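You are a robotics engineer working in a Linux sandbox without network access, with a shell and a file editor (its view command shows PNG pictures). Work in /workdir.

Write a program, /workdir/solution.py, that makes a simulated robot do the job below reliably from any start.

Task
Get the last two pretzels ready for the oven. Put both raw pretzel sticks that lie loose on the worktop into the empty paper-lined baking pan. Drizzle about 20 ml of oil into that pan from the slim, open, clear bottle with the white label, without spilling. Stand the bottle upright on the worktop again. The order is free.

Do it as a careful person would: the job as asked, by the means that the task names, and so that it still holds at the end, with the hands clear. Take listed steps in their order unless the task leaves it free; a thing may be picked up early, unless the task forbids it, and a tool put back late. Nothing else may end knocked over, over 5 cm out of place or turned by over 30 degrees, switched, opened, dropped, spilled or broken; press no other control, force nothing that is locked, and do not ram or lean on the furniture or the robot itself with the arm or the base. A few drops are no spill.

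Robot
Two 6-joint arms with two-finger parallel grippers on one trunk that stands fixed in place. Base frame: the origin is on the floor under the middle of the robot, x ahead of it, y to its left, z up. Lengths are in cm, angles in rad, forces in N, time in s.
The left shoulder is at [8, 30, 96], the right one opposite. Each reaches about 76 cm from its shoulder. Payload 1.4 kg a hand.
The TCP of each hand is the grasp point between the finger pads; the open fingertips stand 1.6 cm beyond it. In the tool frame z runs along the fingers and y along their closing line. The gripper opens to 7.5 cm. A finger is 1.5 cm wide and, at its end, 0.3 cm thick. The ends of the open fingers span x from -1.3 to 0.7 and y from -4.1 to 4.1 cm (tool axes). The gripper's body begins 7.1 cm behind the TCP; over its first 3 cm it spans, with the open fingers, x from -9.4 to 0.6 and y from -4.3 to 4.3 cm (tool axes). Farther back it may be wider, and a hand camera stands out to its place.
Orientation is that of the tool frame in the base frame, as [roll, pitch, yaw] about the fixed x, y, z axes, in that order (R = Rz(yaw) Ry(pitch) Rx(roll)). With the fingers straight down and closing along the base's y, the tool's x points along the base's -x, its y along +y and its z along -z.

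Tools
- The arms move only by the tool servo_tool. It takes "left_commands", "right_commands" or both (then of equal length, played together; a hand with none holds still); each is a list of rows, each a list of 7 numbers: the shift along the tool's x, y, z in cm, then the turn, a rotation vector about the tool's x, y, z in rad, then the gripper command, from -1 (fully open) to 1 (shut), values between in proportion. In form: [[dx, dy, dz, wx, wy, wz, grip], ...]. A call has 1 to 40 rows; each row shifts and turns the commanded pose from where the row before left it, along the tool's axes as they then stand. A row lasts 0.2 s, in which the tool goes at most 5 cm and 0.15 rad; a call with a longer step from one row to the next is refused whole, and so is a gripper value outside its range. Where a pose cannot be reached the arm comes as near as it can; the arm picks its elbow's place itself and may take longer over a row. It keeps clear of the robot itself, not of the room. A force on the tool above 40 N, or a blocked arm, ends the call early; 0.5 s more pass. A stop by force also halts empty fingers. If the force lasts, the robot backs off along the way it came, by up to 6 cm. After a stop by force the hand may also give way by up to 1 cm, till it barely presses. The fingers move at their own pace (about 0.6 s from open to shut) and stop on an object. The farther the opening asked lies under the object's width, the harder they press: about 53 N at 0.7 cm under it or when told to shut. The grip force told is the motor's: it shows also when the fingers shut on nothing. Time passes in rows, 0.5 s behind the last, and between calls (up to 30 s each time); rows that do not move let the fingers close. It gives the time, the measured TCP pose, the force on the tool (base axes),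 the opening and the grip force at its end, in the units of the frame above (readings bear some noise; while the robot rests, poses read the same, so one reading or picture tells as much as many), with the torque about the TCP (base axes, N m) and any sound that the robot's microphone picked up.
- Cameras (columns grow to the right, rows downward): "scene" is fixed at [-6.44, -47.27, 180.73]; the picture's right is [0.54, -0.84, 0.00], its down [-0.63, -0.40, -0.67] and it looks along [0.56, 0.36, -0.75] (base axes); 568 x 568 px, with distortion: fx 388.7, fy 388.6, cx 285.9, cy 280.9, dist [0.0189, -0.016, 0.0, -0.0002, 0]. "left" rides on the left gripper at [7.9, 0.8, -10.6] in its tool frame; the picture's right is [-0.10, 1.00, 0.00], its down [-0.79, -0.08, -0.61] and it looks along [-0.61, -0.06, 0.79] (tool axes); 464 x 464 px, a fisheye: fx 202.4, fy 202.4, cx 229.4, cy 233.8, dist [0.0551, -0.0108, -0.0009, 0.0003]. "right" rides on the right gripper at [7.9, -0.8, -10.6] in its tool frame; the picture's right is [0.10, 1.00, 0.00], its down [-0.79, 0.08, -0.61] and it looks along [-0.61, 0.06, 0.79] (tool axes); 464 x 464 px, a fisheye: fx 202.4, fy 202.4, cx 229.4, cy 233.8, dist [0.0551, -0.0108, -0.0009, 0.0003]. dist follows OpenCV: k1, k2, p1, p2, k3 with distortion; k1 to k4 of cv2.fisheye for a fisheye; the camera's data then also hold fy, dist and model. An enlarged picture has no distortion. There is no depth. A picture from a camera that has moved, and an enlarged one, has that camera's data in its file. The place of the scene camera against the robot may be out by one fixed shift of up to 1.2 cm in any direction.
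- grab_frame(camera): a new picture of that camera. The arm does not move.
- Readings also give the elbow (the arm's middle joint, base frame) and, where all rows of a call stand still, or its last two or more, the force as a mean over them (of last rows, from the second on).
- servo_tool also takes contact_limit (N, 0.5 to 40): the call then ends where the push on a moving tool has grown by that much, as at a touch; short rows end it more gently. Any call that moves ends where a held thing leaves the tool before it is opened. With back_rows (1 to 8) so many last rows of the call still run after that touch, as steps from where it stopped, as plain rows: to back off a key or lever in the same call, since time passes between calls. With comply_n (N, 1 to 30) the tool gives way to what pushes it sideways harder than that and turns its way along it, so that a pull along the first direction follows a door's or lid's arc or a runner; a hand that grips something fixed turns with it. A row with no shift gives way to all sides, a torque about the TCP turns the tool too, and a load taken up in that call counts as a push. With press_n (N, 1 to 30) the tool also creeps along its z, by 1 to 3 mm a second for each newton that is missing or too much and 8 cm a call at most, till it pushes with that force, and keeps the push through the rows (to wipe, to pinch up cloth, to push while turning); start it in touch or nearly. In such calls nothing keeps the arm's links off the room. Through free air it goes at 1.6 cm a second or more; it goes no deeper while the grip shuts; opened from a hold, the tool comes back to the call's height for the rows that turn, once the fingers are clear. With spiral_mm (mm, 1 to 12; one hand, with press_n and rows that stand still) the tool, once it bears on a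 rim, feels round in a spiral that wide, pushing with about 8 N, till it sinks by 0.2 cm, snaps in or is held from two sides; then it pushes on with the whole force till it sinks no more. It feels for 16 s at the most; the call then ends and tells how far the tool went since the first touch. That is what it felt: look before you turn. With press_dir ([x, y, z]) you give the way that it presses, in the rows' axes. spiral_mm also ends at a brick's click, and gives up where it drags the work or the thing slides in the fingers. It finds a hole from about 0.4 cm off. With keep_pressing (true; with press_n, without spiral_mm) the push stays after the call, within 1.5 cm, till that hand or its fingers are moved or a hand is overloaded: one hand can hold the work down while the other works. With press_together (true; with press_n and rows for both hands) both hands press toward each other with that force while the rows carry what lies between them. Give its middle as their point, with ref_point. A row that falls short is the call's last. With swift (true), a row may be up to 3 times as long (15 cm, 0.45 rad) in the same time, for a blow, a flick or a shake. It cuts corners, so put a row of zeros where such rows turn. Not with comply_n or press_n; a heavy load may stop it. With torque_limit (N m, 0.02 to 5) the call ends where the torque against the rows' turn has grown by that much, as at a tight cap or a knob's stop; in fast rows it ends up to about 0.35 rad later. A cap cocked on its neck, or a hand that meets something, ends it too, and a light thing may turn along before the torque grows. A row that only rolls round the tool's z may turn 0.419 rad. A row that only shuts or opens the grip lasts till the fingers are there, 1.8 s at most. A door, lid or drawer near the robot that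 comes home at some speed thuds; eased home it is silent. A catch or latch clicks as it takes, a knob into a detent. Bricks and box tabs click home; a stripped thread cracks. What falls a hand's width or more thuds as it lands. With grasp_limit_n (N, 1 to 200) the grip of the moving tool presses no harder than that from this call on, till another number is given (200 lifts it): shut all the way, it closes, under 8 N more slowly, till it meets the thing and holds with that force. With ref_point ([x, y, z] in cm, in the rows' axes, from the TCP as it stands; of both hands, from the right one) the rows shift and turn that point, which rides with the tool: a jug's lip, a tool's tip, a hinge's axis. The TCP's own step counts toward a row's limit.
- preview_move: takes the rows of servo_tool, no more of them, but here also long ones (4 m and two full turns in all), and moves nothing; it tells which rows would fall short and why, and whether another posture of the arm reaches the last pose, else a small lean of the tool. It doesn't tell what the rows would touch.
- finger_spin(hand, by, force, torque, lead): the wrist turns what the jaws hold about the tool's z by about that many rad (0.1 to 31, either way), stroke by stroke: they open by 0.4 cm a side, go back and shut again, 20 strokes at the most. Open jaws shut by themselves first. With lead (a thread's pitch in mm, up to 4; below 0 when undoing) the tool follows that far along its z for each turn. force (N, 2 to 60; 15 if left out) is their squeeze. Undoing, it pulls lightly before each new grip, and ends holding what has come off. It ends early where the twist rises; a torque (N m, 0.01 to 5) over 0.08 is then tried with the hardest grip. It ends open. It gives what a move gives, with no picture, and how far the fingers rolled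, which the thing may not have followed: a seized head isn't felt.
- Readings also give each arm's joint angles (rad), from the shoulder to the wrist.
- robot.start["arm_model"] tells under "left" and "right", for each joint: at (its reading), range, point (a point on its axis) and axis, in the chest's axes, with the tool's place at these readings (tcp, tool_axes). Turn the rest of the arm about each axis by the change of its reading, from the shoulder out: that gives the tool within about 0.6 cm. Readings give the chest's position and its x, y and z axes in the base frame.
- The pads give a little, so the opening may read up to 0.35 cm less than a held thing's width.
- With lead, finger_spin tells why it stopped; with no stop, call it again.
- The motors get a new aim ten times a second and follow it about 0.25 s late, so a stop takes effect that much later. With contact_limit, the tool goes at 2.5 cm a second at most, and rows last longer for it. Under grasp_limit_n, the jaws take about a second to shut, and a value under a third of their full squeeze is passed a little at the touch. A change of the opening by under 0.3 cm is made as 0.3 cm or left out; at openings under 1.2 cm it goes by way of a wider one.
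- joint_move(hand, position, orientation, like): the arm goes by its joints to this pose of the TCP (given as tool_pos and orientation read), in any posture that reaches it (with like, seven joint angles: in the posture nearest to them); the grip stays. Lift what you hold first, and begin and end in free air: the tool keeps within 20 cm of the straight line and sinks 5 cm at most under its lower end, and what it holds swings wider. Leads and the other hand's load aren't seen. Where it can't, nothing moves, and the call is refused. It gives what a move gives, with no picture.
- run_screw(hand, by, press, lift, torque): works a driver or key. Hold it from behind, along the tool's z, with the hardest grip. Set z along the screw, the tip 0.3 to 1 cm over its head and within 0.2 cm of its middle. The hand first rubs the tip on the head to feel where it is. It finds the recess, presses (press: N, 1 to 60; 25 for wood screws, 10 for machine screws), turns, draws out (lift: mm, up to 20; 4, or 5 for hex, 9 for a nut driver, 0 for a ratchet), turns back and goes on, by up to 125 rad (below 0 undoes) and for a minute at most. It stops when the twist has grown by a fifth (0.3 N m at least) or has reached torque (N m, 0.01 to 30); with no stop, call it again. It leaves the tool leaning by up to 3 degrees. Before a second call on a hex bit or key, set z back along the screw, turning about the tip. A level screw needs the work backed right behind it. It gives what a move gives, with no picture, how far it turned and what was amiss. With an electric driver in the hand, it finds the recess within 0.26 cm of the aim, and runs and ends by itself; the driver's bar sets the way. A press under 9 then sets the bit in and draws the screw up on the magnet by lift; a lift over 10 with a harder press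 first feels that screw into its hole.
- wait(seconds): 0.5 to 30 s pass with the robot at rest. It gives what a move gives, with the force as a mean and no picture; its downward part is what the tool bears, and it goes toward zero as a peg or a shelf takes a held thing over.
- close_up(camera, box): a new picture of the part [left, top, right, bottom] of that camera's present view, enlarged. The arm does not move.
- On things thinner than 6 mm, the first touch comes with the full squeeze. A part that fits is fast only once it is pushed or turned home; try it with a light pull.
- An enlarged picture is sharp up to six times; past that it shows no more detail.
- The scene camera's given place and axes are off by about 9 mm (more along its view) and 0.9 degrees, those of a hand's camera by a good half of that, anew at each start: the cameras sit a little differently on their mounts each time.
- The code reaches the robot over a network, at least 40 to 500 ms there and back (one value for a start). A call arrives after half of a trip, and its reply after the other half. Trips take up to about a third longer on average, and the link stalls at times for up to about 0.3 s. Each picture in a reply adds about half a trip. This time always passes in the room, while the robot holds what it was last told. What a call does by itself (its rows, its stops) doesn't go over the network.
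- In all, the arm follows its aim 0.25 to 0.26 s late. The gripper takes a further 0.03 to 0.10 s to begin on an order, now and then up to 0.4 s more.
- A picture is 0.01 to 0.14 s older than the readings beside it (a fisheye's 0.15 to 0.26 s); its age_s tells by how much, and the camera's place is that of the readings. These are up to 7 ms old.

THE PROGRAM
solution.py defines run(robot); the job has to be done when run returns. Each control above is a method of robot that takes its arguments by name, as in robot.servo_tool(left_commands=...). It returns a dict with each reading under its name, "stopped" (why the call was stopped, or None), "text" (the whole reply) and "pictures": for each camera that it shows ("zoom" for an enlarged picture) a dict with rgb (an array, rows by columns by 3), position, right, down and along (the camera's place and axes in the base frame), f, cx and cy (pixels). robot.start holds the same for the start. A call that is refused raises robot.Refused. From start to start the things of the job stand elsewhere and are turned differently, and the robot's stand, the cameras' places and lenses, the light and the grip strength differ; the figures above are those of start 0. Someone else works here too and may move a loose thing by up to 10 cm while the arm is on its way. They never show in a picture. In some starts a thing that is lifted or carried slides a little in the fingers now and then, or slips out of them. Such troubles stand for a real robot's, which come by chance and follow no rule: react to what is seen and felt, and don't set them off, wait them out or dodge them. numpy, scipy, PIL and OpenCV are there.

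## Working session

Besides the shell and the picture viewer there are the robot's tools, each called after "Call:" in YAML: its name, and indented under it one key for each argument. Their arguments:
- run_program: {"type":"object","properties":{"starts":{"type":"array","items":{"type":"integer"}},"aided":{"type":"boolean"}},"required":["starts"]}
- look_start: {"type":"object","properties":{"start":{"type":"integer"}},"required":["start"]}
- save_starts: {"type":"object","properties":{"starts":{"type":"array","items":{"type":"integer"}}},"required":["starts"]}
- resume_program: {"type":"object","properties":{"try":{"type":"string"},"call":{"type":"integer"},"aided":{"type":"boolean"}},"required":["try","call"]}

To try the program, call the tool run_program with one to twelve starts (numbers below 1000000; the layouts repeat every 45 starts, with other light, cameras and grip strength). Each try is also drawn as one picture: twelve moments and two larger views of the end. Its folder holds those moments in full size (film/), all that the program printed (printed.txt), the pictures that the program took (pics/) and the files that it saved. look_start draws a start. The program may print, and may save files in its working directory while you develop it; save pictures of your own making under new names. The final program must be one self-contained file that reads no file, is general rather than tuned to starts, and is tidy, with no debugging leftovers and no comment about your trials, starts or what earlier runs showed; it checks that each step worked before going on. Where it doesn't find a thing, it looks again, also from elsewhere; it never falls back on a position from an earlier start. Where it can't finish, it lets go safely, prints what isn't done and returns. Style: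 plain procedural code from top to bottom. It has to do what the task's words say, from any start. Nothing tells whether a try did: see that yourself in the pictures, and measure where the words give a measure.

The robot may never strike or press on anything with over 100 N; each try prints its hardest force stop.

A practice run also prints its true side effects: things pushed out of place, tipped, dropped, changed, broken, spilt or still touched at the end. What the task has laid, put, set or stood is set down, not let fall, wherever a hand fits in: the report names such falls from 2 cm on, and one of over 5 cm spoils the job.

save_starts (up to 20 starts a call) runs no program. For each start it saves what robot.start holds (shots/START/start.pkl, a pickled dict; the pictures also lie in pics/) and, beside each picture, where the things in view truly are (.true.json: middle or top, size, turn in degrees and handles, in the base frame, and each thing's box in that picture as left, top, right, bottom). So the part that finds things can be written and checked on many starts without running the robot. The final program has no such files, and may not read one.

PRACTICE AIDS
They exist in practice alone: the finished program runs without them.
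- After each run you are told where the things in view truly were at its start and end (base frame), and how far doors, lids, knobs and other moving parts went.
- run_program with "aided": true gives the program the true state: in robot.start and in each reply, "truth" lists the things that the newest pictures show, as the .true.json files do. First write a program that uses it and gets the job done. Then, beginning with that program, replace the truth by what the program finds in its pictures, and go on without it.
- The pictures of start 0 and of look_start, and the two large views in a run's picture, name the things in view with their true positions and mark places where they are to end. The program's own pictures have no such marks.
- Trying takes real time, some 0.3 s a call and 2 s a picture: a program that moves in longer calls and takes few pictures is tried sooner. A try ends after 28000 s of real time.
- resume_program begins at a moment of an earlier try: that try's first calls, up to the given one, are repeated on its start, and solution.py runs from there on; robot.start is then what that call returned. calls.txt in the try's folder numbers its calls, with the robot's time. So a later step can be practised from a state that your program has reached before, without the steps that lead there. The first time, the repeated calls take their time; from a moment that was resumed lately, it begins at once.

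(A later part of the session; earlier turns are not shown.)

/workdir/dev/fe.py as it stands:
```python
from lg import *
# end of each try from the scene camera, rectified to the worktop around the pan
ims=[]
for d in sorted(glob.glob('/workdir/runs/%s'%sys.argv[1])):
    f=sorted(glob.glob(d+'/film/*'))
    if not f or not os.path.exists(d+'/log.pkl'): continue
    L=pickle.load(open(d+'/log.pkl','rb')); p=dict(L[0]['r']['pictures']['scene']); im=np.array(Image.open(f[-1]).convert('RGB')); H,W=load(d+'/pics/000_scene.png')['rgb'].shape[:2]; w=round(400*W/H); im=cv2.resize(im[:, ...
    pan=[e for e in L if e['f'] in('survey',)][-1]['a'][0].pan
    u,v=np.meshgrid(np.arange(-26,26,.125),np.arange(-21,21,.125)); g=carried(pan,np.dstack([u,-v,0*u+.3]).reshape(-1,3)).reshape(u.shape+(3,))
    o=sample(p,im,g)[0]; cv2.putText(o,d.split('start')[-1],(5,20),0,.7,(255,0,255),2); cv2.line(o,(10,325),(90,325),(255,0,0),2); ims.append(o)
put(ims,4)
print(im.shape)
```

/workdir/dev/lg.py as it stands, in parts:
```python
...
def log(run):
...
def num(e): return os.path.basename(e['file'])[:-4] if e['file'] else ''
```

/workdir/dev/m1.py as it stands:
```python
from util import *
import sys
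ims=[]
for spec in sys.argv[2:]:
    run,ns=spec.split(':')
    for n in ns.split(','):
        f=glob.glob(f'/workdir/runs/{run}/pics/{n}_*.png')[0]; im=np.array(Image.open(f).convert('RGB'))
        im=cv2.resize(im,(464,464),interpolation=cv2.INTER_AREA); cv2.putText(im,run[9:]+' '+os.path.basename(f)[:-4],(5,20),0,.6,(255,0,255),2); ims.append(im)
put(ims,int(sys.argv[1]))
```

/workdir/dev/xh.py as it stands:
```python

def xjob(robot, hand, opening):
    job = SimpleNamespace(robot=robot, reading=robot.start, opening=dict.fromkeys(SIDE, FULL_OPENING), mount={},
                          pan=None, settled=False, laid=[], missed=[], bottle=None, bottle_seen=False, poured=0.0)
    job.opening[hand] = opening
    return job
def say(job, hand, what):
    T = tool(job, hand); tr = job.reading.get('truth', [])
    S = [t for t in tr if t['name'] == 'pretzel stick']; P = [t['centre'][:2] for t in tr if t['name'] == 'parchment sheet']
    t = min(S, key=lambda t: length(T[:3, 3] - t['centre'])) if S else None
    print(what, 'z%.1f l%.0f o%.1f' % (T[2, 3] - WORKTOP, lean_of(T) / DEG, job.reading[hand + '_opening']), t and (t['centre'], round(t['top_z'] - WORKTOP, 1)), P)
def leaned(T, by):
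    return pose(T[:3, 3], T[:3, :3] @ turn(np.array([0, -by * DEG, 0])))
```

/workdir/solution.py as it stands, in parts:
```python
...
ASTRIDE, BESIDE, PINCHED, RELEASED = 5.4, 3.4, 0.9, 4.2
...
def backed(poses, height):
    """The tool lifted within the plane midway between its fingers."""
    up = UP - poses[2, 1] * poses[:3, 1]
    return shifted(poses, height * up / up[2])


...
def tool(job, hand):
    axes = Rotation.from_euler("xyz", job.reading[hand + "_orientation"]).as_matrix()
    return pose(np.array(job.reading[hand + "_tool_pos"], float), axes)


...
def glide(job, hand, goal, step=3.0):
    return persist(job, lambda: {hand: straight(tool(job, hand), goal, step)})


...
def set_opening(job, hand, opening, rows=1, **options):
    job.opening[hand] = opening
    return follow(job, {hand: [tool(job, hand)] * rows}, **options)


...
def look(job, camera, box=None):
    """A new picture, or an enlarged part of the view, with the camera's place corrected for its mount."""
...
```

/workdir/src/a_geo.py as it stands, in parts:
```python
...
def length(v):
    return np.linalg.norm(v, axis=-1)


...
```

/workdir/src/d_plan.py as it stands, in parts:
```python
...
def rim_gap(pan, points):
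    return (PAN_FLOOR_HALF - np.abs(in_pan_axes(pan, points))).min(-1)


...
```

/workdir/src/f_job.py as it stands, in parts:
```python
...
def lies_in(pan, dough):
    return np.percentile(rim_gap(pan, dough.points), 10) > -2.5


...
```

Call:
resume_program:
  try: "018_start78"
  call: 24
  aided: true

```text
start 78: the program ran to its end; ended at 69 s after 18 calls; force stops 0; side effects: none; picture: runs/019_start78/film.png
truly, at the start (base frame, cm): pretzel stick middle [44.2, 20.9, 92.8]; baking pan middle [50.9, -10.3, 92.7], turned -98.0 degrees; pretzel stick middle [53.7, 18.7, 92.9]; oil bottle middle [47.2, -40.9, 102.1], turned 110.0 degrees; worktop top [69.0, -59.0, 91.8], turned -90.0 degrees; oil bottle cap middle [52.0, -50.0, 92.5], turned -90.0 degrees; gap cover strip middle [60.1, 35.2, 91.2], turned -90.0 degrees; cutlery drawer middle [57.5, -37.2, 77.0], slid to 0.0 (shut 0.0, open 40.0); utensil drawer middle [57.4, 10.6, 77.0], slid to 0.0 (shut 0.0, open 40.0); parchment sheet middle [51.6, -9.8, 92.7], its own corners [[33.2, 6.2, 93.9], [29.9, -20.3, 94.0], [69.6, -25.9, 94.0], [73.4, 0.6, 94.6]], 100% lying open; pastry brush middle [65.0, -52.0, 92.4], turned -86.0 degrees; ramekin middle [71.0, -35.0, 94.1], turned -90.0 degrees
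truly, at the end (base frame, cm): pretzel stick middle [44.4, -11.4, 93.4]; baking pan middle [50.9, -10.3, 92.7], turned -98.0 degrees; pretzel stick middle [53.7, 18.7, 92.9]; oil bottle middle [47.2, -40.9, 102.1], turned 110.0 degrees; worktop top [69.0, -59.0, 91.8], turned -90.0 degrees; parchment sheet middle [51.4, -10.8, 92.7], its own corners [[33.6, 5.3, 94.0], [29.6, -21.2, 93.7], [69.6, -26.8, 93.7], [73.0, -0.2, 94.1]], 100% lying open; utensil drawer middle [57.4, 10.6, 77.0], slid to 0.0 (shut 0.0, open 40.0); ramekin middle [71.0, -35.0, 94.1], turned -90.0 degrees; cutlery drawer middle [57.5, -37.2, 77.0], slid to 0.0 (shut 0.0, open 40.0); corn starch box middle [83.5, -9.2, 100.2], turned -40.0 degrees; oil bottle cap middle [52.0, -50.0, 92.5], turned -90.0 degrees; measuring cup middle [84.7, -22.0, 97.4], turned -30.0 degrees; corn starch box flap middle [85.4, -6.9, 111.2], turned to 100.0 degrees (shut 0.0, open 170.0)
truly, parts that move: cutlery drawer slides from 0 (shut) to 400 (open) mm: 0 at the start, 0 to 0 on the way, 0 at the end; utensil drawer slides from 0 (shut) to 400 (open) mm: 0 at the start, 0 to 0 on the way, 0 at the end; corn starch box flap turns from 0 (shut) to 170 (open) degrees: 100 at the start, 100 to 100 on the way, 100 at the end
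start z4.8 l40 o1.3 ([44.0, -13.7, 93.8], 5.1) [[51.6, -11.5]]
rel z4.4 l40 o4.2 ([44.2, -13.2, 93.5], 4.0) [[51.5, -11.5]]
up3 z7.1 l39 o4.2 ([44.3, -12.9, 93.7], 4.6) [[51.7, -11.4]]
up7 z10.0 l39 o7.5 ([45.6, -11.2, 94.9], 6.8) [[53.4, -9.6]]
False lean z9.7 l38 o7.5 ([45.0, -11.1, 94.7], 6.5) [[52.7, -10.2]]
False lean z9.3 l37 o7.5 ([44.8, -11.0, 94.5], 6.1) [[52.6, -10.3]]
False lean z9.4 l36 o7.5 ([44.5, -10.7, 94.5], 6.2) [[52.3, -10.1]]
shut z9.5 l36 o0.0 ([43.4, -12.6, 94.8], 7.1) [[51.4, -10.6]]
open z9.5 l36 o7.5 ([44.4, -11.4, 93.4], 3.4) [[51.4, -10.8]]
shake z10.0 l37 o7.5 ([44.4, -11.4, 93.4], 3.3) [[51.4, -10.8]]
shake z10.0 l36 o7.5 ([44.4, -11.4, 93.4], 3.3) [[51.4, -10.8]]
```

```bash
cd /workdir && cat > dev/x1.py <<'EOF'
def run(robot):
    h = 'left'; job = xjob(robot, h, PINCHED); look(job, h); look(job, h, [150,120,310,280]); say(job, h, 'start')
    set_opening(job, h, RELEASED, 3, grasp_limit_n=200); say(job, h, 'rel')
    glide(job, h, backed(tool(job, h), 6.5)); say(job, h, 'up6')
    look(job, h, [150,120,310,280])
    for o in (2.0, 4.2, 0.9, 4.2, 7.5, 0.9, 7.5, 0.0, 7.5):
        set_opening(job, h, o, 3); say(job, h, 'o')
        if o == 0.9: look(job, h, [150,120,310,280])
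EOF
cat src/*.py dev/xh.py dev/x1.py > solution.py
```

```text
(no output)
```

Call:
resume_program:
  try: "018_start78"
  call: 24
  aided: true

```text
start 78: the program ran to its end; ended at 66 s after 16 calls; force stops 0; side effects: none; picture: runs/020_start78/film.png
truly, at the start (base frame, cm): pretzel stick middle [44.2, 20.9, 92.8]; baking pan middle [50.9, -10.3, 92.7], turned -98.0 degrees; pretzel stick middle [53.7, 18.7, 92.9]; oil bottle middle [47.2, -40.9, 102.1], turned 110.0 degrees; worktop top [69.0, -59.0, 91.8], turned -90.0 degrees; oil bottle cap middle [52.0, -50.0, 92.5], turned -90.0 degrees; gap cover strip middle [60.1, 35.2, 91.2], turned -90.0 degrees; cutlery drawer middle [57.5, -37.2, 77.0], slid to 0.0 (shut 0.0, open 40.0); utensil drawer middle [57.4, 10.6, 77.0], slid to 0.0 (shut 0.0, open 40.0); parchment sheet middle [51.6, -9.8, 92.7], its own corners [[33.2, 6.2, 93.9], [29.9, -20.3, 94.0], [69.6, -25.9, 94.0], [73.4, 0.6, 94.6]], 100% lying open; pastry brush middle [65.0, -52.0, 92.4], turned -86.0 degrees; ramekin middle [71.0, -35.0, 94.1], turned -90.0 degrees
truly, at the end (base frame, cm): pretzel stick middle [46.0, -12.4, 93.4]; baking pan middle [50.9, -10.3, 92.7], turned -98.0 degrees; pretzel stick middle [53.7, 18.7, 92.9]; oil bottle middle [47.2, -40.9, 102.1], turned 110.0 degrees; worktop top [69.0, -59.0, 91.8], turned -90.0 degrees; parchment sheet middle [52.1, -11.3, 92.8], its own corners [[33.7, 4.3, 93.8], [30.4, -22.1, 93.9], [70.8, -26.8, 93.6], [73.3, -0.1, 94.4]], 99% lying open; ramekin middle [71.0, -35.0, 94.1], turned -90.0 degrees; utensil drawer middle [57.4, 10.6, 77.0], slid to 0.0 (shut 0.0, open 40.0); cutlery drawer middle [57.5, -37.2, 77.0], slid to 0.0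 (shut 0.0, open 40.0); corn starch box middle [83.5, -9.2, 100.2], turned -40.0 degrees; oil bottle cap middle [52.0, -50.0, 92.5], turned -90.0 degrees; measuring cup middle [84.7, -22.0, 97.4], turned -30.0 degrees; corn starch box flap middle [85.4, -6.9, 111.2], turned to 100.0 degrees (shut 0.0, open 170.0); baking soda box middle [88.2, -1.0, 97.7], turned -38.0 degrees; butter piece middle [82.3, 11.9, 93.7]
truly, parts that move: cutlery drawer slides from 0 (shut) to 400 (open) mm: 0 at the start, 0 to 0 on the way, 0 at the end; utensil drawer slides from 0 (shut) to 400 (open) mm: 0 at the start, 0 to 0 on the way, 0 at the end; corn starch box flap turns from 0 (shut) to 170 (open) degrees: 100 at the start, 100 to 100 on the way, 100 at the end
start z4.8 l40 o1.3 ([44.0, -13.7, 93.8], 5.1) [[51.6, -11.5]]
rel z4.4 l40 o4.2 ([44.2, -13.2, 93.5], 4.0) [[51.5, -11.5]]
up6 z9.6 l39 o4.2 ([45.2, -12.3, 95.0], 6.8) [[52.7, -10.7]]
o z9.6 l39 o2.0 ([44.6, -13.0, 95.1], 7.0) [[52.3, -10.8]]
o z9.6 l39 o4.2 ([45.1, -12.4, 94.9], 6.7) [[52.5, -10.8]]
o z9.6 l39 o0.9 ([44.3, -13.4, 95.1], 7.1) [[51.9, -11.1]]
o z9.6 l39 o4.2 ([45.1, -12.4, 94.9], 6.7) [[52.2, -10.8]]
o z9.6 l39 o7.5 ([45.9, -11.4, 94.7], 6.4) [[52.7, -10.5]]
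o z9.5 l39 o0.9 ([44.2, -13.6, 95.1], 7.0) [[51.7, -11.2]]
o z9.5 l39 o7.5 ([45.9, -11.5, 94.6], 6.3) [[52.6, -10.6]]
o z9.5 l39 o0.0 ([45.1, -13.4, 94.8], 7.1) [[52.1, -11.1]]
o z9.5 l39 o7.5 ([46.0, -12.4, 93.4], 3.4) [[52.1, -11.3]]
```

```bash
cd /workdir/dev && ls ../runs/020_start78/pics/*.png | sed 's/.*\///' | tr '\n' ' '; python3 m1.py 3 020_start78:$(ls ../runs/020_start78/pics/*zoom.png | sed 's/.*\///; s/_.*//' | head -3 | paste -sd,)
```

```text
034_left.png 035_zoom.png 039_zoom.png 043_zoom.png 048_zoom.png 
```

View /tmp/m.png

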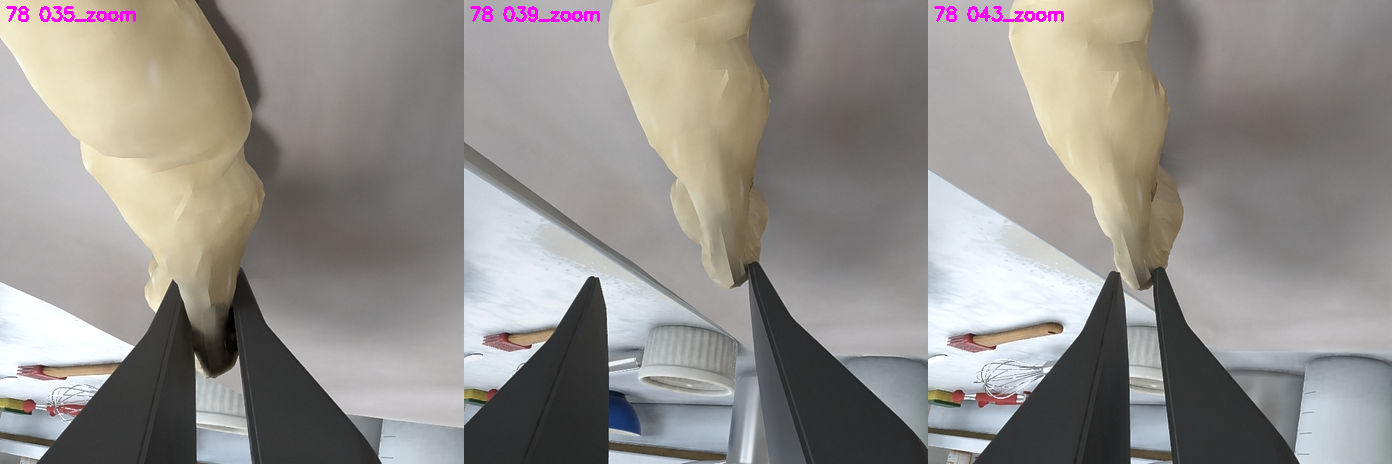

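```bash
cd /workdir/dev && python3 - <<'EOF' | cut -c1-200 | head -50
from lg import *
for run,lo,hi in (('018_start81',22,75),('018_start78',58,72)):
  for e in log(run):
    if not lo<=e['n']<=hi: continue
    if e['f']=='find_dough' and (e['by'][-1]!='spot_stick'):
        if e['pic']['camera']=='scene' or e['by'][-1]=='move_stick': print(e['n'],num(e),e['by'][-1],[('%.0f,%.0f a%.0f o%.0f'%(*d.middle[:2],d.area,d.odd)) for d in e['r'] if 35<d.middle[0]<66 and -30<d.middle[1]<25])
    if e['f'] in('move_stick','loose_sticks'): print('   ',e['f'],e['r'] if e['f']=='move_stick' else len(e['r']),'laid',len(e['a'][0].laid),e['a'][0].pan[:2,3])
EOF
python3 fe.py '018_start*' >/dev/null 2>&1
```

```text
28 036_left move_stick ['45,-16 a49 o2']
    move_stick True laid 1 [ 50.7 -13.7]
32 041_scene loose_sticks ['43,-16 a40 o1', '53,18 a43 o1']
    loose_sticks 1 laid 1 [ 51.  -13.9]
55 070_left move_stick ['52,-15 a87 o6']
    move_stick False laid 1 [ 51.  -13.9]
59 075_scene loose_sticks ['49,-16 a79 o5']
    loose_sticks 0 laid 1 [ 51.9 -13.8]
63 079_scene loose_sticks ['50,-16 a78 o5']
    loose_sticks 0 laid 1 [ 51.1 -14. ]
67 083_scene loose_sticks ['50,-16 a79 o6']
    loose_sticks 0 laid 1 [ 51.3 -13.8]
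71 087_scene loose_sticks ['50,-16 a79 o5']
    loose_sticks 0 laid 1 [ 51.5 -14.1]
75 091_scene loose_sticks ['50,-16 a79 o5']
    loose_sticks 0 laid 1 [ 51.1 -13.8]
65 082_left move_stick ['55,-4 a76 o4']
    move_stick True laid 2 [ 51.6 -10.9]
69 087_scene loose_sticks ['51,-3 a49 o2']
    loose_sticks 0 laid 2 [ 52.  -10.6]
```

View /tmp/m.png

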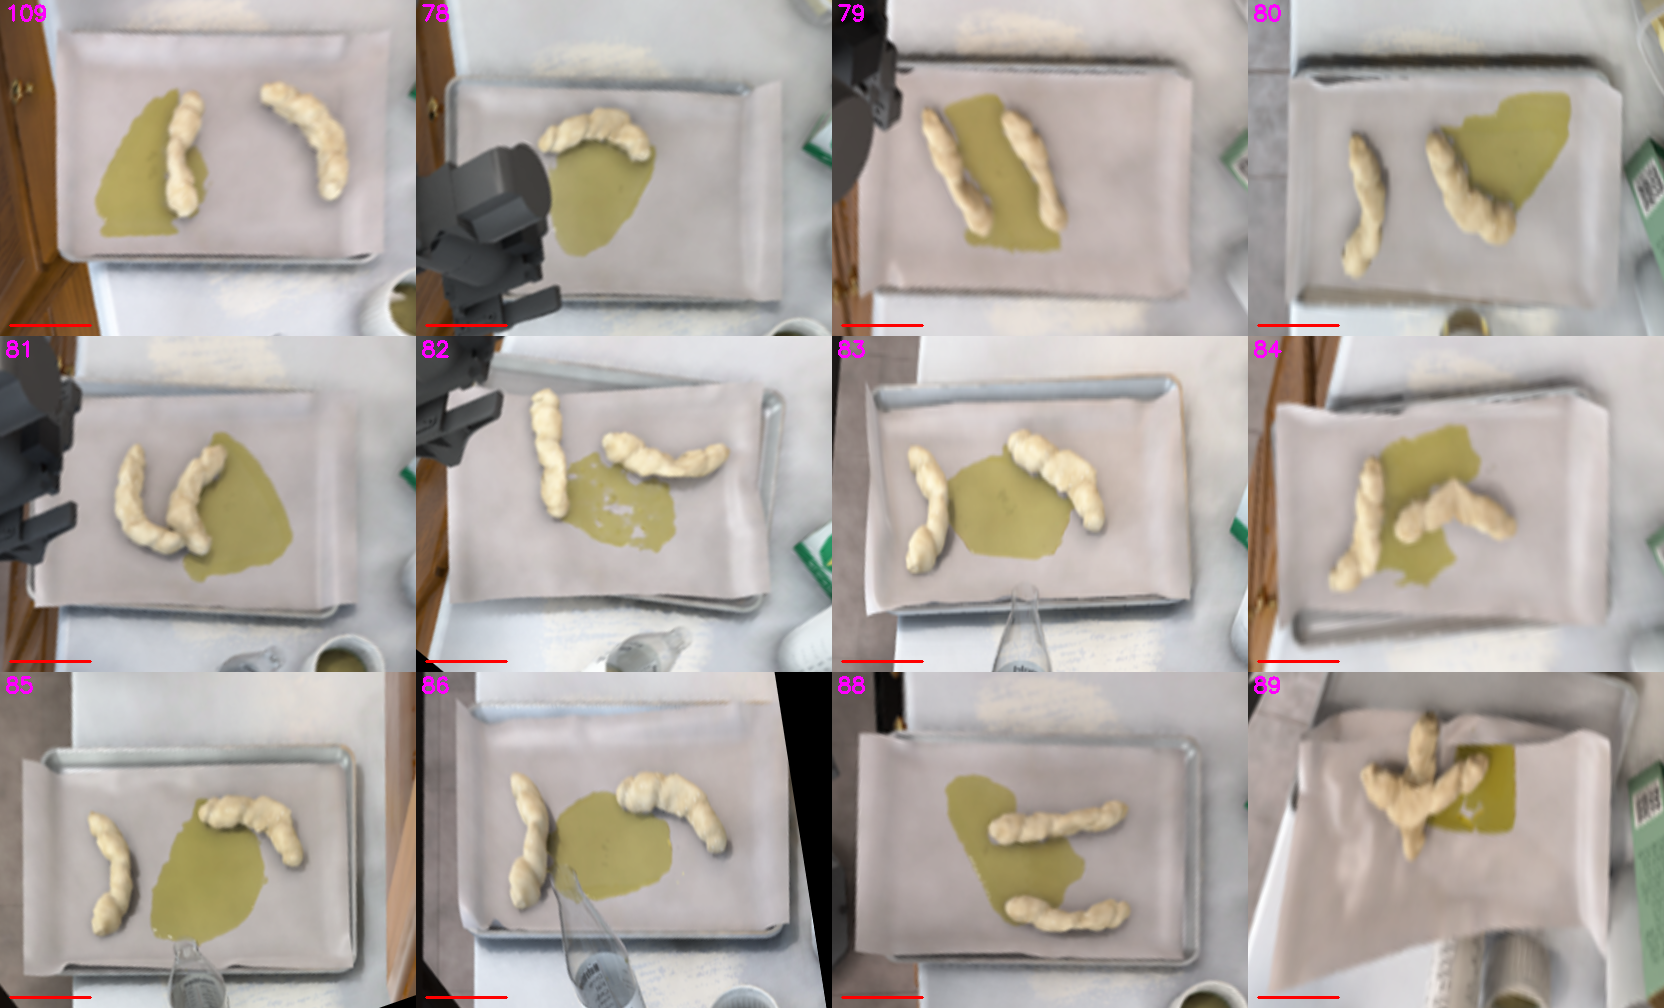

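```bash
cd /workdir/dev && cat > s2.py <<'EOF'
from lg import *
R=[]
for run in sorted(d.split('/')[-2] for d in glob.glob('/workdir/runs/01[5-8]_start*/log.pkl')):
    L=log(run); sticks={}
    for i,e in enumerate(L):
        if e['f']!='loose_sticks': continue
        pan=e['a'][0].pan; fd=[x for x in L[i-3:i] if x['f']=='find_dough']
        S={tuple(np.round(t['centre'])) for x in fd for t in x['truth'] if t['name']=='pretzel stick'}
        U=[]
        for s in S:
            if rim_gap(pan,np.array(s))>-1 and s[2]<96 and s[2]>90 and all(length(np.array(s)-u)>1.8 for u in U): U.append(np.array(s))
        R.append((run,e['n'],len(U),[sum(d.area for d in x['r'] if lies_in(pan,d)) for x in fd]))
for c in (0,1,2):
    A=np.array([r[3] for r in R if r[2]==c]); print(c,len(A)); print(np.percentile(A,[0,5,25,50,75,95,100],axis=0).T)
    m=np.median(A,axis=1); print('median',np.sort(m)[[0,1,2,-3,-2,-1]],'max',np.sort(A.max(1))[[0,1,2,-3,-2,-1]])
for r in R:
    if np.digitize(np.median(r[3]),(20,68))!=r[2]: print(r[0],r[1],r[2],np.round(r[3]))
EOF
python3 s2.py | head -40
```

```text
0 50
[[0.  0.  0.  0.  0.  0.  9.6]
 [0.  0.  0.  0.  0.  0.  0. ]
 [0.  0.  0.  0.  0.  0.  0. ]]
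median [0. 0. 0. 0. 0. 0.] max [0.  0.  0.  0.  0.  9.6]
1 51
[[  0.   28.2  46.6  53.4  62.1  77.8  82.7]
 [  0.    0.   49.8  62.7  72.2  86.8  94.9]
 [  0.   31.8  41.8  46.9  51.8  75.6 110.1]]
median [ 0.  31.  39.4 77.3 79.8 82.7] max [ 26.1  43.2  47.5  89.9  94.9 110.1]
2 54
[[  0.   36.6  95.2 111.4 119.  148.4 155.8]
 [  0.    5.5  81.3 103.8 136.4 150.3 163.8]
 [ 61.   76.6  80.7  90.5 101.4 133.4 161. ]]
median [ 61.   77.8  78.1 140.  146.6 149.9] max [ 78.4  79.   90.4 155.8 161.  163.8]
015_start57 57 2 [  0. 111.  61.]
015_start58 32 1 [82. 80. 51.]
015_start61 32 1 [70. 76. 44.]
015_start65 30 1 [73. 72. 41.]
016_start58 32 1 [80. 77. 48.]
016_start65 30 1 [69. 75. 43.]
017_start58 32 1 [76. 72. 48.]
017_start77 34 1 [38. 87. 77.]
018_start78 69 1 [83. 86. 49.]
018_start89 43 1 [26.  0.  0.]
```

```bash
cd /workdir; wc -l src/*.py; cat mk.sh; cat src/f_job.py
```

```text
  224 src/a_geo.py
  217 src/b_vis.py
  268 src/c_bot.py
  207 src/d_plan.py
  126 src/e_move.py
  527 src/f_job.py
 1569 total
#!/bin/bash
cd /workdir
if [ "$1" = final ]; then cat src/*.py > solution.py; else cat src/*.py dev/wrap.py $1 > solution.py; fi
python3 -m py_compile solution.py && wc -l solution.py
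# ---------------------------------------------------------------- looking the worktop over

def same_pan(a, b, within):
    twist = wrapped(bearing(a[:3, 0]) - bearing(b[:3, 0]), np.pi)
    return length(a[:3, 3] - b[:3, 3]) < within and abs(twist) < 0.25


def agreed_pan(sightings):
    """The mean pose of the sightings that back each other best, or None."""
    groups = [[(pan, sure) for pan, sure in sightings if sure > 0 and same_pan(pan, first, 9)]
              for first, _ in sightings]
    group = max(groups, key=lambda members: sum(sure for _, sure in members))
    if sum(sure for _, sure in group) < 0.4:
        return None
    pans, weights = np.array([pan for pan, _ in group]), np.array([sure for _, sure in group]) ** 2
    yaw = bearing(weights @ heading(2 * bearing(pans[:, :3, 0]))) / 2
    return pose(np.average(pans[:, :3, 3], axis=0, weights=weights), turn(yaw * UP))


def watch_pan(job, pictures):
    """Follow the pan, and what lies in it, with new pictures; says whether they show it."""
    sightings = [find_pan(picture, job.pan) for picture in pictures]
    pan = agreed_pan(sightings)
    if pan is None:
        return False
    if same_pan(pan, job.pan, 4.5):
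        job.pan = agreed_pan(sightings + [(job.pan, 0.6)])
    else:
        job.laid = [SimpleNamespace(points=stick.points + (pan - job.pan)[:3, 3]) for stick in job.laid]
        job.pan = pan
    return True


def settle_pan(job, pictures):
    """Find the pan afresh, and align the scene camera with what all cameras agree on."""
    sightings = [find_pan(picture) for picture in pictures]
    job.pan = agreed_pan(sightings)
    pan, sure = sightings[-1]
    if job.pan is not None and sure > 0.25 and same_pan(pan, job.pan, 9):
        shift = (pan - job.pan)[:3, 3]
        job.mount["scene"] = job.mount.get("scene", 0) + shift
        pictures[-1]["position"] = pictures[-1]["position"] - shift
    return job.pan is not None


def survey(job, view):
    """Pictures from both lookouts and from the scene camera; notes whether they show the pan."""
    travel(job, {hand: facing_pan(job, hand, offset) for hand, offset in zip(SIDE, VIEWS[view % len(VIEWS)])})
    pictures = [look(job, camera) for camera in ("right", "left", "scene")]
    for picture in pictures[:2]:
        hand = picture["camera"]
        if hand not in job.mount:
            shift, match = mount_error(picture, tool(job, hand))
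            if match > 0.55:
                job.mount[hand] = shift
    job.settled = (job.settled and watch_pan(job, pictures)) or settle_pan(job, pictures)
    return pictures


def check_pan(job, hand):
    """Follow the pan if it has been moved while this hand is busy; one picture will do if it has not."""
    pictures = []
    for camera in (other(hand), "scene", hand):
        pictures.append(look(job, camera))
        pan, sure = find_pan(pictures[-1], job.pan)
        if sure > 0.2 and same_pan(pan, job.pan, 3.5):
            return
    watch_pan(job, pictures)


def lies_in(pan, dough):
    return np.percentile(rim_gap(pan, dough.points), 10) > -2.5


def is_loose_stick(pan, dough):
    return dough.odd < 7.5 and within_reach(dough.middle) and rim_gap(pan, dough.middle) < 3 and not lies_in(pan, dough)


def loose_sticks(job, pictures):
    """The sticks that are yet to be laid, the likeliest first; the scene camera's view corrects the count."""
    views = [find_dough(picture) for picture in pictures]
    inside = [dough for dough in views[-1] if lies_in(job.pan, dough)]
    count = np.digitize(sum(dough.area for dough in inside), (20, 85))
    if count > len(job.laid):
        job.laid = [SimpleNamespace(points=np.concatenate([dough.points for dough in inside]))] * count
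    views = [[dough for dough in view if is_loose_stick(job.pan, dough)] for view in views]
    del job.laid[max(0, 2 - sum(stick.odd < 3 for stick in views[-1])):]

    def doubt(stick):
        return stick.odd + 3 * sum(length(stick.middle - place) < 5 for place in job.missed)

    views = [sorted(sticks, key=doubt)[:2 - len(job.laid)] for sticks in views]
    return max(views, key=lambda sticks: sum(1 / (3 + doubt(stick)) for stick in sticks))


def sight_bottle(job, picture, near):
    """Foot and axis of the bottle that stands near this place, confirmed in an enlarged picture; or None."""
    best, bar = None, 0.45
    for foot, axis, _ in find_bottles(picture, near)[:3]:
        enlarged = look(job, picture["camera"], box_around(picture, foot + 5 * axis, 8))
        foot, axis, match = fit_bottle(enlarged, foot, axis, (0.3, 0.12, 0.05))
        if match > bar:
            best, bar = (foot, axis), match
        if bar > 0.55:
            break
    return best


def face_bottle(job, place):
    """Turn the nearer hand's camera to the place and note where the bottle stands; says whether it is there."""
    hand = min(SIDE, key=lambda hand: length(place - arm_base(hand)))
    travel(job, {hand: facing(hand, place)})
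    picture = look(job, hand)
    found = sight_bottle(job, picture, place)
    if found:
        job.bottle = on_worktop(picture, found[0])
    return found is not None


def locate_bottle(job, pictures):
    """Seek the bottle where it last stood, then wherever the hands' pictures suggest; says whether it is found."""
    if job.bottle is not None and face_bottle(job, job.bottle):
        return True
    found = [(match, on_worktop(picture, foot)) for picture in pictures[:2] for foot, _, match in find_bottles(picture)]
    places = [place for _, place in sorted(found, key=lambda pair: -pair[0]) if within_reach(place, 18)]
    return any(face_bottle(job, place) for place in places[:3])


# ---------------------------------------------------------------- the sticks

def spot_stick(job, picture, place, within):
    """The loose stick that lies nearest to the place, or None."""
    sticks = [dough for dough in find_dough(picture)
              if is_loose_stick(job.pan, dough) and length(dough.middle - place) < within]
    return min(sticks, key=lambda stick: length(stick.middle - place) + stick.odd / 2, default=None)


def line_up(job, hand, stick, kept):
    """Bring the open fingers close over the stick; gives it, its picture and the poses to take and lay it; or None."""
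    for _ in range(5):
        plan = plan_transfer(hand, pinches(hand, stick, job.pan, job.bottle), job.laid + kept, job.pan, job.bottle)
        if plan is None or not travel(job, {hand: raised(hand, plan[0], job.pan, job.bottle)}):
            return None
        take, lay = plan
        near = np.clip(WORKTOP + 14 - carried(take, [[7.9, 0, -10.6]])[0, 2], 4, 10)
        for allowed in (3.0, 2.0):
            picture = look(job, hand)
            seen = spot_stick(job, picture, stick.middle, 16)
            if seen is None:
                return None
            twist = wrapped(seen.angle - stick.angle, np.pi)
            miss = length(seen.middle - stick.middle) + 5 * abs(twist)
            take = pose(seen.middle, turn(twist * UP)) @ shifted(take, -stick.middle)
            stick = seen
            if miss > allowed or not fits(hand, take, job.pan, job.bottle, 0.05):
                break
            if allowed < 3:
                return stick, picture, take, lay
            over = backed(take, near)
            job.opening[hand] = ASTRIDE
            if not glide(job, hand, over if fits(hand, over, slack=0.05) else raised(hand, take, job.pan, job.bottle)):
                return None
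    return None


def feel_worktop(job, hand, take, start, rows):
    """How much higher than expected the fingertips meet the worktop, by the arm's readings."""
    take = backed(take, abs(take[2, 1]) * (job.opening[hand] - BESIDE) / 2)
    if not glide(job, hand, backed(take, start)):
        return np.inf
    touch_down(job, hand, 2, rows, (take - backed(take, 1))[:3, 3])
    return tool(job, hand)[2, 3] - take[2, 3]


def pick_stick(job, hand, stick, picture, take):
    """Set the fingertips on the worktop astride the stick and pinch it gently; gives the arm's sag, or None."""
    glide(job, hand, backed(take, 3.5))
    sag = feel_worktop(job, hand, take, 2.2, 14)
    if sag > 2.6:
        return None
    seen = spot_stick(job, dict(picture, position=picture["position"] - sag * UP), stick.middle, 5) or stick
    take = shifted(take, seen.middle - stick.middle + sag * UP)
    glide(job, hand, backed(take, 1.2))
    job.opening[hand] = BESIDE
    sag += feel_worktop(job, hand, take, 0.8, 9)
    if sag > 2.6:
        return None
    job.opening[hand] = PINCHED
    for _ in range(2):
        if follow(job, {hand: [shifted(tool(job, hand), 0.1 * UP)] * 9}, grasp_limit_n=DOUGH_GRIP):
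            break
    return sag if job.reading[hand + "_opening"] > PINCHED + 0.3 else None


def ferry(job, hand, low):
    """Carry the sagging stick in one move, high over the paper's edge, till it is ready to be laid at this pose."""
    def paths():
        now = tool(job, hand)
        first, last = (raised(hand, place, job.pan, job.bottle, CARRY_HEIGHT) for place in (now, laying(low)))
        return {hand: np.concatenate([straight(now, first), plan_route(hand, first, last, job.pan, job.bottle)])}

    return persist(job, paths)


def carry_stick(job, hand, take, lay, kept):
    """Bring the stick over a free place in the pan, or else back; gives the pose for laying it down."""
    for _ in range(3):
        if not ferry(job, hand, lay):
            break
        pan = job.pan
        check_pan(job, hand)
        if same_pan(job.pan, pan, 2):
            return lay
        plan = plan_transfer(hand, take[None], job.laid + kept, job.pan, job.bottle)
        if plan is None:
            break
        lay = plan[1]
    ferry(job, hand, take)
    return take


def release_stick(job, hand, low):
    """Open the fingers a little and lift them clear."""
    set_opening(job, hand, RELEASED, 3, grasp_limit_n=200)
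    glide(job, hand, backed(tool(job, hand), 3.0))
    job.opening[hand] = FULL_OPENING
    glide(job, hand, raised(hand, low, job.pan, job.bottle))


def put_down(job, hand, low):
    """Lower the stick till it lies, and let go; fingers that have lost it stay above it."""
    if job.reading[hand + "_opening"] < PINCHED + 0.1:
        low = shifted(low, 2.5 * UP)
    glide(job, hand, laying(low))
    if not follow(job, {hand: timed(lambda share: laying(low, share), 2.0)}):
        glide(job, hand, low, 1.5)
    release_stick(job, hand, low)


def move_stick(job, loose):
    """One try at bringing the first of the loose sticks into the pan."""
    plan = plan_sticks(loose, job.laid, job.pan, job.bottle)
    if plan is None:
        return False
    hand, kept = plan
    make_room(job, hand)
    lined_up = line_up(job, hand, loose[0], kept)
    if lined_up is None:
        return False
    stick, picture, take, lay = lined_up
    sag = pick_stick(job, hand, stick, picture, take)
    if sag is None:
        release_stick(job, hand, take)
        return False
    lay = carry_stick(job, hand, take, lay, kept)
    put_down(job, hand, shifted(lay, (sag + STICK_DROP) * UP))
    laid = [dough for dough in find_dough(look(job, hand))
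            if lies_in(job.pan, dough) and stick_gap(lay[:3, 3], [dough]) < 3]
    job.laid += laid[:1]
    return bool(laid)


def lay_sticks(job):
    """Bring the sticks in one by one, and look from elsewhere whenever something isn't found or a try fails."""
    view = 0
    for _ in range(12):
        pictures = survey(job, view)
        loose = job.settled and loose_sticks(job, pictures)
        if len(job.laid) == 2:
            return
        if not loose or not (locate_bottle(job, pictures) or job.bottle is not None or view > 3):
            view += 1
        elif not move_stick(job, loose):
            job.missed.append(loose[0].middle)
            view += 1
        job.opening = dict.fromkeys(SIDE, FULL_OPENING)


# ---------------------------------------------------------------- taking and returning the bottle

def bottle_pose(foot, axis, ahead):
    """The pose of a bottle with this foot and axis, its x turned to what is ahead."""
    y = unit(np.cross(axis, ahead))
    return pose(foot, np.column_stack([np.cross(y, axis), y, axis]))


def track_bottle(job, hold):
    """An enlarged picture of the held bottle's foot, and the bottle's pose or None; notes sliding in the fingers."""
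    picture = look(job, hold.hand, hold.box)
    expected = camera_pose(picture) @ np.linalg.inv(camera_pose(hold.seen[0])) @ hold.seen[1]
    bottle, now = follow_label(picture, expected, hold.seen), tool(job, hold.hand)
    if bottle is not None:
        hold.held = np.linalg.inv(now) @ bottle_pose(bottle[:3, 3], bottle[:3, 2], now[:3, 2])
        if bottle is not expected:
            hold.seen = picture, bottle
    return picture, bottle


def close_in(job, hand, azimuth, dip):
    """Bring the open fingers around the bottle, looking at each step; gives the bottle's pose, or None."""
    grasp, bottle = side_grasp(job.bottle, azimuth, dip), pose(job.bottle, np.eye(3))
    if not travel(job, {hand: stood_off(grasp, STAND_OFF)}):
        return None
    for ahead, allowed in ((6.0, 3.0), (2.5, 1.8), (0.0, 1.2)):
        found = sight_bottle(job, look(job, hand), bottle[:3, 3])
        if found is None:
            job.bottle_seen = False
            break
        bottle = bottle_pose(*found, heading(azimuth))
        aim = bottle @ side_grasp(np.zeros(3), 0.0, dip)
        aim[2, 3] = np.clip(aim[2, 3], grasp[2, 3] - 0.5, grasp[2, 3] + 2)
        job.bottle = np.append(aim[:2, 3], WORKTOP)
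        if length((aim - grasp)[:2, 3]) > allowed or not fits(hand, aim, slack=0.06):
            break
        grasp = aim
        if not (glide(job, hand, stood_off(grasp, ahead + 0.5), 2.0) and glide(job, hand, stood_off(grasp, ahead))):
            break
    else:
        return bottle
    back_away(job, hand, grasp)
    return None


def back_away(job, hand, grasp):
    """Draw the open fingers back from the bottle."""
    if dot((grasp - tool(job, hand))[:3, 3], heading(bearing(grasp[:3, 2]))) < 6:
        glide(job, hand, stood_off(grasp, 6), 2.0)
    glide(job, hand, stood_off(grasp, STAND_OFF))


def let_go(job, hand):
    set_opening(job, hand, FULL_OPENING)
    back_away(job, hand, tool(job, hand))


def take_bottle(job):
    """Grip the bottle around its label; gives the hold, or None."""
    for _ in range(4):
        plan = job.bottle_seen and plan_side_grasp(job.bottle, job.pan, job.laid)
        if not plan:
            break
        hand = plan[0]
        make_room(job, hand)
        bottle = close_in(job, *plan)
        if bottle is None:
            continue
        set_opening(job, hand, 0.0, 6, grasp_limit_n=BOTTLE_GRIP)
        if lost_bottle(job):
            let_go(job, hand)
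            continue
        box = box_around(look(job, hand), carried(bottle, [1.7 * UP])[0], 4.8)
        picture = look(job, hand, box)
        foot, axis, match = max((fit_bottle(picture, bottle[:3, 3], bottle[:3, 2], gaps, (1, 0, 1.5, 0), lean)
                                 for gaps, lean in (((0.1, 0.04), 0.02), ((0.6, 0.25, 0.1, 0.04), 0.06))),
                                key=lambda fit: fit[2])
        if match < 0.38:
            let_go(job, hand)
            continue
        home = bottle_pose(foot, axis, tool(job, hand)[:3, 2])
        return SimpleNamespace(hand=hand, box=box, home=home, seen=(picture, home),
                               held=np.linalg.inv(tool(job, hand)) @ home)
    return None


def carry_bottle(job, hold, bottle, height=0.0):
    """Lead the held bottle straight to this pose, or so high above it, and see how it sits in the fingers there."""
    arrived = glide(job, hold.hand, lifted(hold.hand, bottle @ np.linalg.inv(hold.held), height))
    return arrived and not lost_bottle(job) and track_bottle(job, hold)[1] is not None


def stand_bottle(job, hold):
    """Set the bottle down where it stood and let go; says whether it is seen standing."""
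    for height in (BOTTLE_LIFT, 2.5, 0.8):
        if not lost_bottle(job):
            carry_bottle(job, hold, hold.home, height)
    if not lost_bottle(job):
        touch_down(job, hold.hand, 3, 10, -UP)
    let_go(job, hold.hand)
    return sight_bottle(job, look(job, hold.hand), hold.home[:3, 3]) is not None


# ---------------------------------------------------------------- pouring

def tilt_of(job, hold):
    return np.arccos(np.clip((tool(job, hold.hand) @ hold.held)[2, 2], -1, 1)) + hold.misread


def tilting(hold, first, last, twist=0.11):
    """The tool's way that takes the bottle from one tilt to another over the spout's spot."""
    def poses(share):
        return pouring(hold.spout, first + share * (last - first) - hold.misread) @ np.linalg.inv(hold.held)

    return timed(poses, twist=twist)


def tilt_bottle(job, hold, tilt):
    arrived = persist(job, lambda: {hold.hand: tilting(hold, tilt_of(job, hold), tilt)})
    return arrived and not lost_bottle(job)


def pour_portion(job, hold, tilt, rest):
    """Tip the bottle to the tilt for the time of a portion and back to rest, in one move."""
    tipping = tilting(hold, tilt_of(job, hold), tilt, 0.07)
    staying = tipping[-1:].repeat(round(PORTION_TIME / 0.2) - 2, 0)
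    path = np.concatenate([tipping, staying, tilting(hold, tilt, rest)])
    return follow(job, {hold.hand: path}) or tilt_bottle(job, hold, rest)


def find_vertical(job, hold):
    """Learn by how much the arm misreads the tilt, which decides the flow; says whether that worked."""
    pictures = []
    for tilt in PLUMB_TILTS:
        if not tilt_bottle(job, hold, tilt):
            return False
        pictures.append(look(job, hold.hand))
    hold.up, support = plumb_line(pictures)
    axis = (tool(job, hold.hand) @ hold.held)[:3, 2]
    hold.misread = np.arccos(axis @ hold.up) - np.arccos(axis[2])
    return support > 2.5


def read_gauge(job, hold, tilt):
    """What the bottle holds, gauged at this tilt, and the match; or None."""
    if abs(tilt_of(job, hold) - tilt) > 3 * DEG and not tilt_bottle(job, hold, tilt):
        return None
    order(job, "wait", seconds=1.2)
    picture, bottle = track_bottle(job, hold)
    if bottle is None:
        return None
    level, match = oil_level(picture, bottle[:3, 3], bottle[:3, 2], hold.up)
    volume = volume_below(np.arccos(bottle[:3, 2] @ hold.up), level)
    return SimpleNamespace(tilt=tilt, volume=volume, match=match) if match > 0.45 else None


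def first_gauges(job, hold):
    """The gaugings before pouring that agree with one another, the clearest first."""
    gauges = [gauge for gauge in (read_gauge(job, hold, tilt) for tilt in GAUGE_TILTS) if gauge]
    gauges = [gauge for gauge in gauges if abs(gauge.volume - np.median([each.volume for each in gauges])) < 8]
    return sorted(gauges, key=lambda gauge: 0.3 * abs(gauge.tilt - 69 * DEG) - min(gauge.match, 0.65))


def oil_gone(job, hold, gauges):
    """What has left the bottle since those gaugings, read at the same tilt; or None."""
    for first in gauges:
        now = read_gauge(job, hold, first.tilt)
        if now and -6 < first.volume - now.volume < 60:
            return first.volume - now.volume
    return None


def over_pan(job, hold):
    """Whether the spout's spot still lies well within the pan."""
    check_pan(job, hold.hand)
    return rim_gap(job.pan, hold.spout.spot) > 6


def drizzle(job, hold):
    """Pour in ever smaller portions, gauging what is left in the bottle after each and learning how it flows."""
    gauges = find_vertical(job, hold) and first_gauges(job, hold)
    if not gauges:
        return
    flows = guess_flows(np.median([gauge.volume for gauge in gauges]), job.poured)
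    for _ in range(16):
        if job.poured > OIL_WANTED - 1 or not over_pan(job, hold):
            break
        tilt = next_tilt(flows)
        if not tilt_bottle(job, hold, tilt - 8 * DEG):
            break
        gone = oil_gone(job, hold, gauges) if pour_portion(job, hold, tilt, gauges[0].tilt) else None
        note_portion(flows, tilt, gone)
        job.poured = flows.poured.mean()
        if gone is None:
            break


def oil_missing(job):
    return OIL_WANTED - job.poured > 2.5


def use_bottle(job):
    """One try at pouring the oil and standing the bottle back."""
    hold = take_bottle(job)
    if hold is None:
        return
    is_up = carry_bottle(job, hold, hold.home, BOTTLE_LIFT)
    for sides in ((-1, 1), (-1, 1), (1, -1)):
        hold.spout = is_up and oil_missing(job) and plan_spout(hold.hand, hold.held, job.pan, job.laid, sides)
        if not hold.spout:
            break
        hold.spout.spot[2] += np.clip(hold.home[2, 3] - WORKTOP, 0, 2.5)
        hold.misread = 0.0
        if not carry_bottle(job, hold, pouring(hold.spout, np.array(0.0))):
            break
        if over_pan(job, hold):
            drizzle(job, hold)
            tilt_bottle(job, hold, 0.0)
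    job.bottle_seen = stand_bottle(job, hold)


def pour_oil(job):
    """Use the bottle till the oil is in the pan and the bottle is seen standing again."""
    for view in range(1, 9):
        job.bottle_seen = locate_bottle(job, survey(job, view))
        if job.bottle_seen and job.settled and oil_missing(job):
            use_bottle(job)
        if job.bottle_seen and not oil_missing(job):
            return


# ---------------------------------------------------------------- the job

def run(robot):
    job = SimpleNamespace(robot=robot, reading=robot.start, opening=dict.fromkeys(SIDE, FULL_OPENING), mount={},
                          pan=None, settled=False, laid=[], missed=[], bottle=None, bottle_seen=False, poured=0.0)
    job.pan = agreed_pan([find_pan(dict(robot.start["pictures"]["scene"], camera="scene"))])
    rise(job)
    lay_sticks(job)
    pour_oil(job)
    travel(job, {hand: lookout(hand, 0.0) for hand in SIDE})

    print("Sticks laid in the pan: %d. Oil poured: %.1f ml." % (len(job.laid), job.poured))
    if len(job.laid) < 2:
        print("Not done: %d of the two sticks could not be laid in the pan." % (2 - len(job.laid)))
    if oil_missing(job):
        print("Not done: about %.0f ml of oil are still missing." % (OIL_WANTED - job.poured))
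    if not job.bottle_seen:
        print("Not done: the bottle was not seen standing upright at the end.")
```

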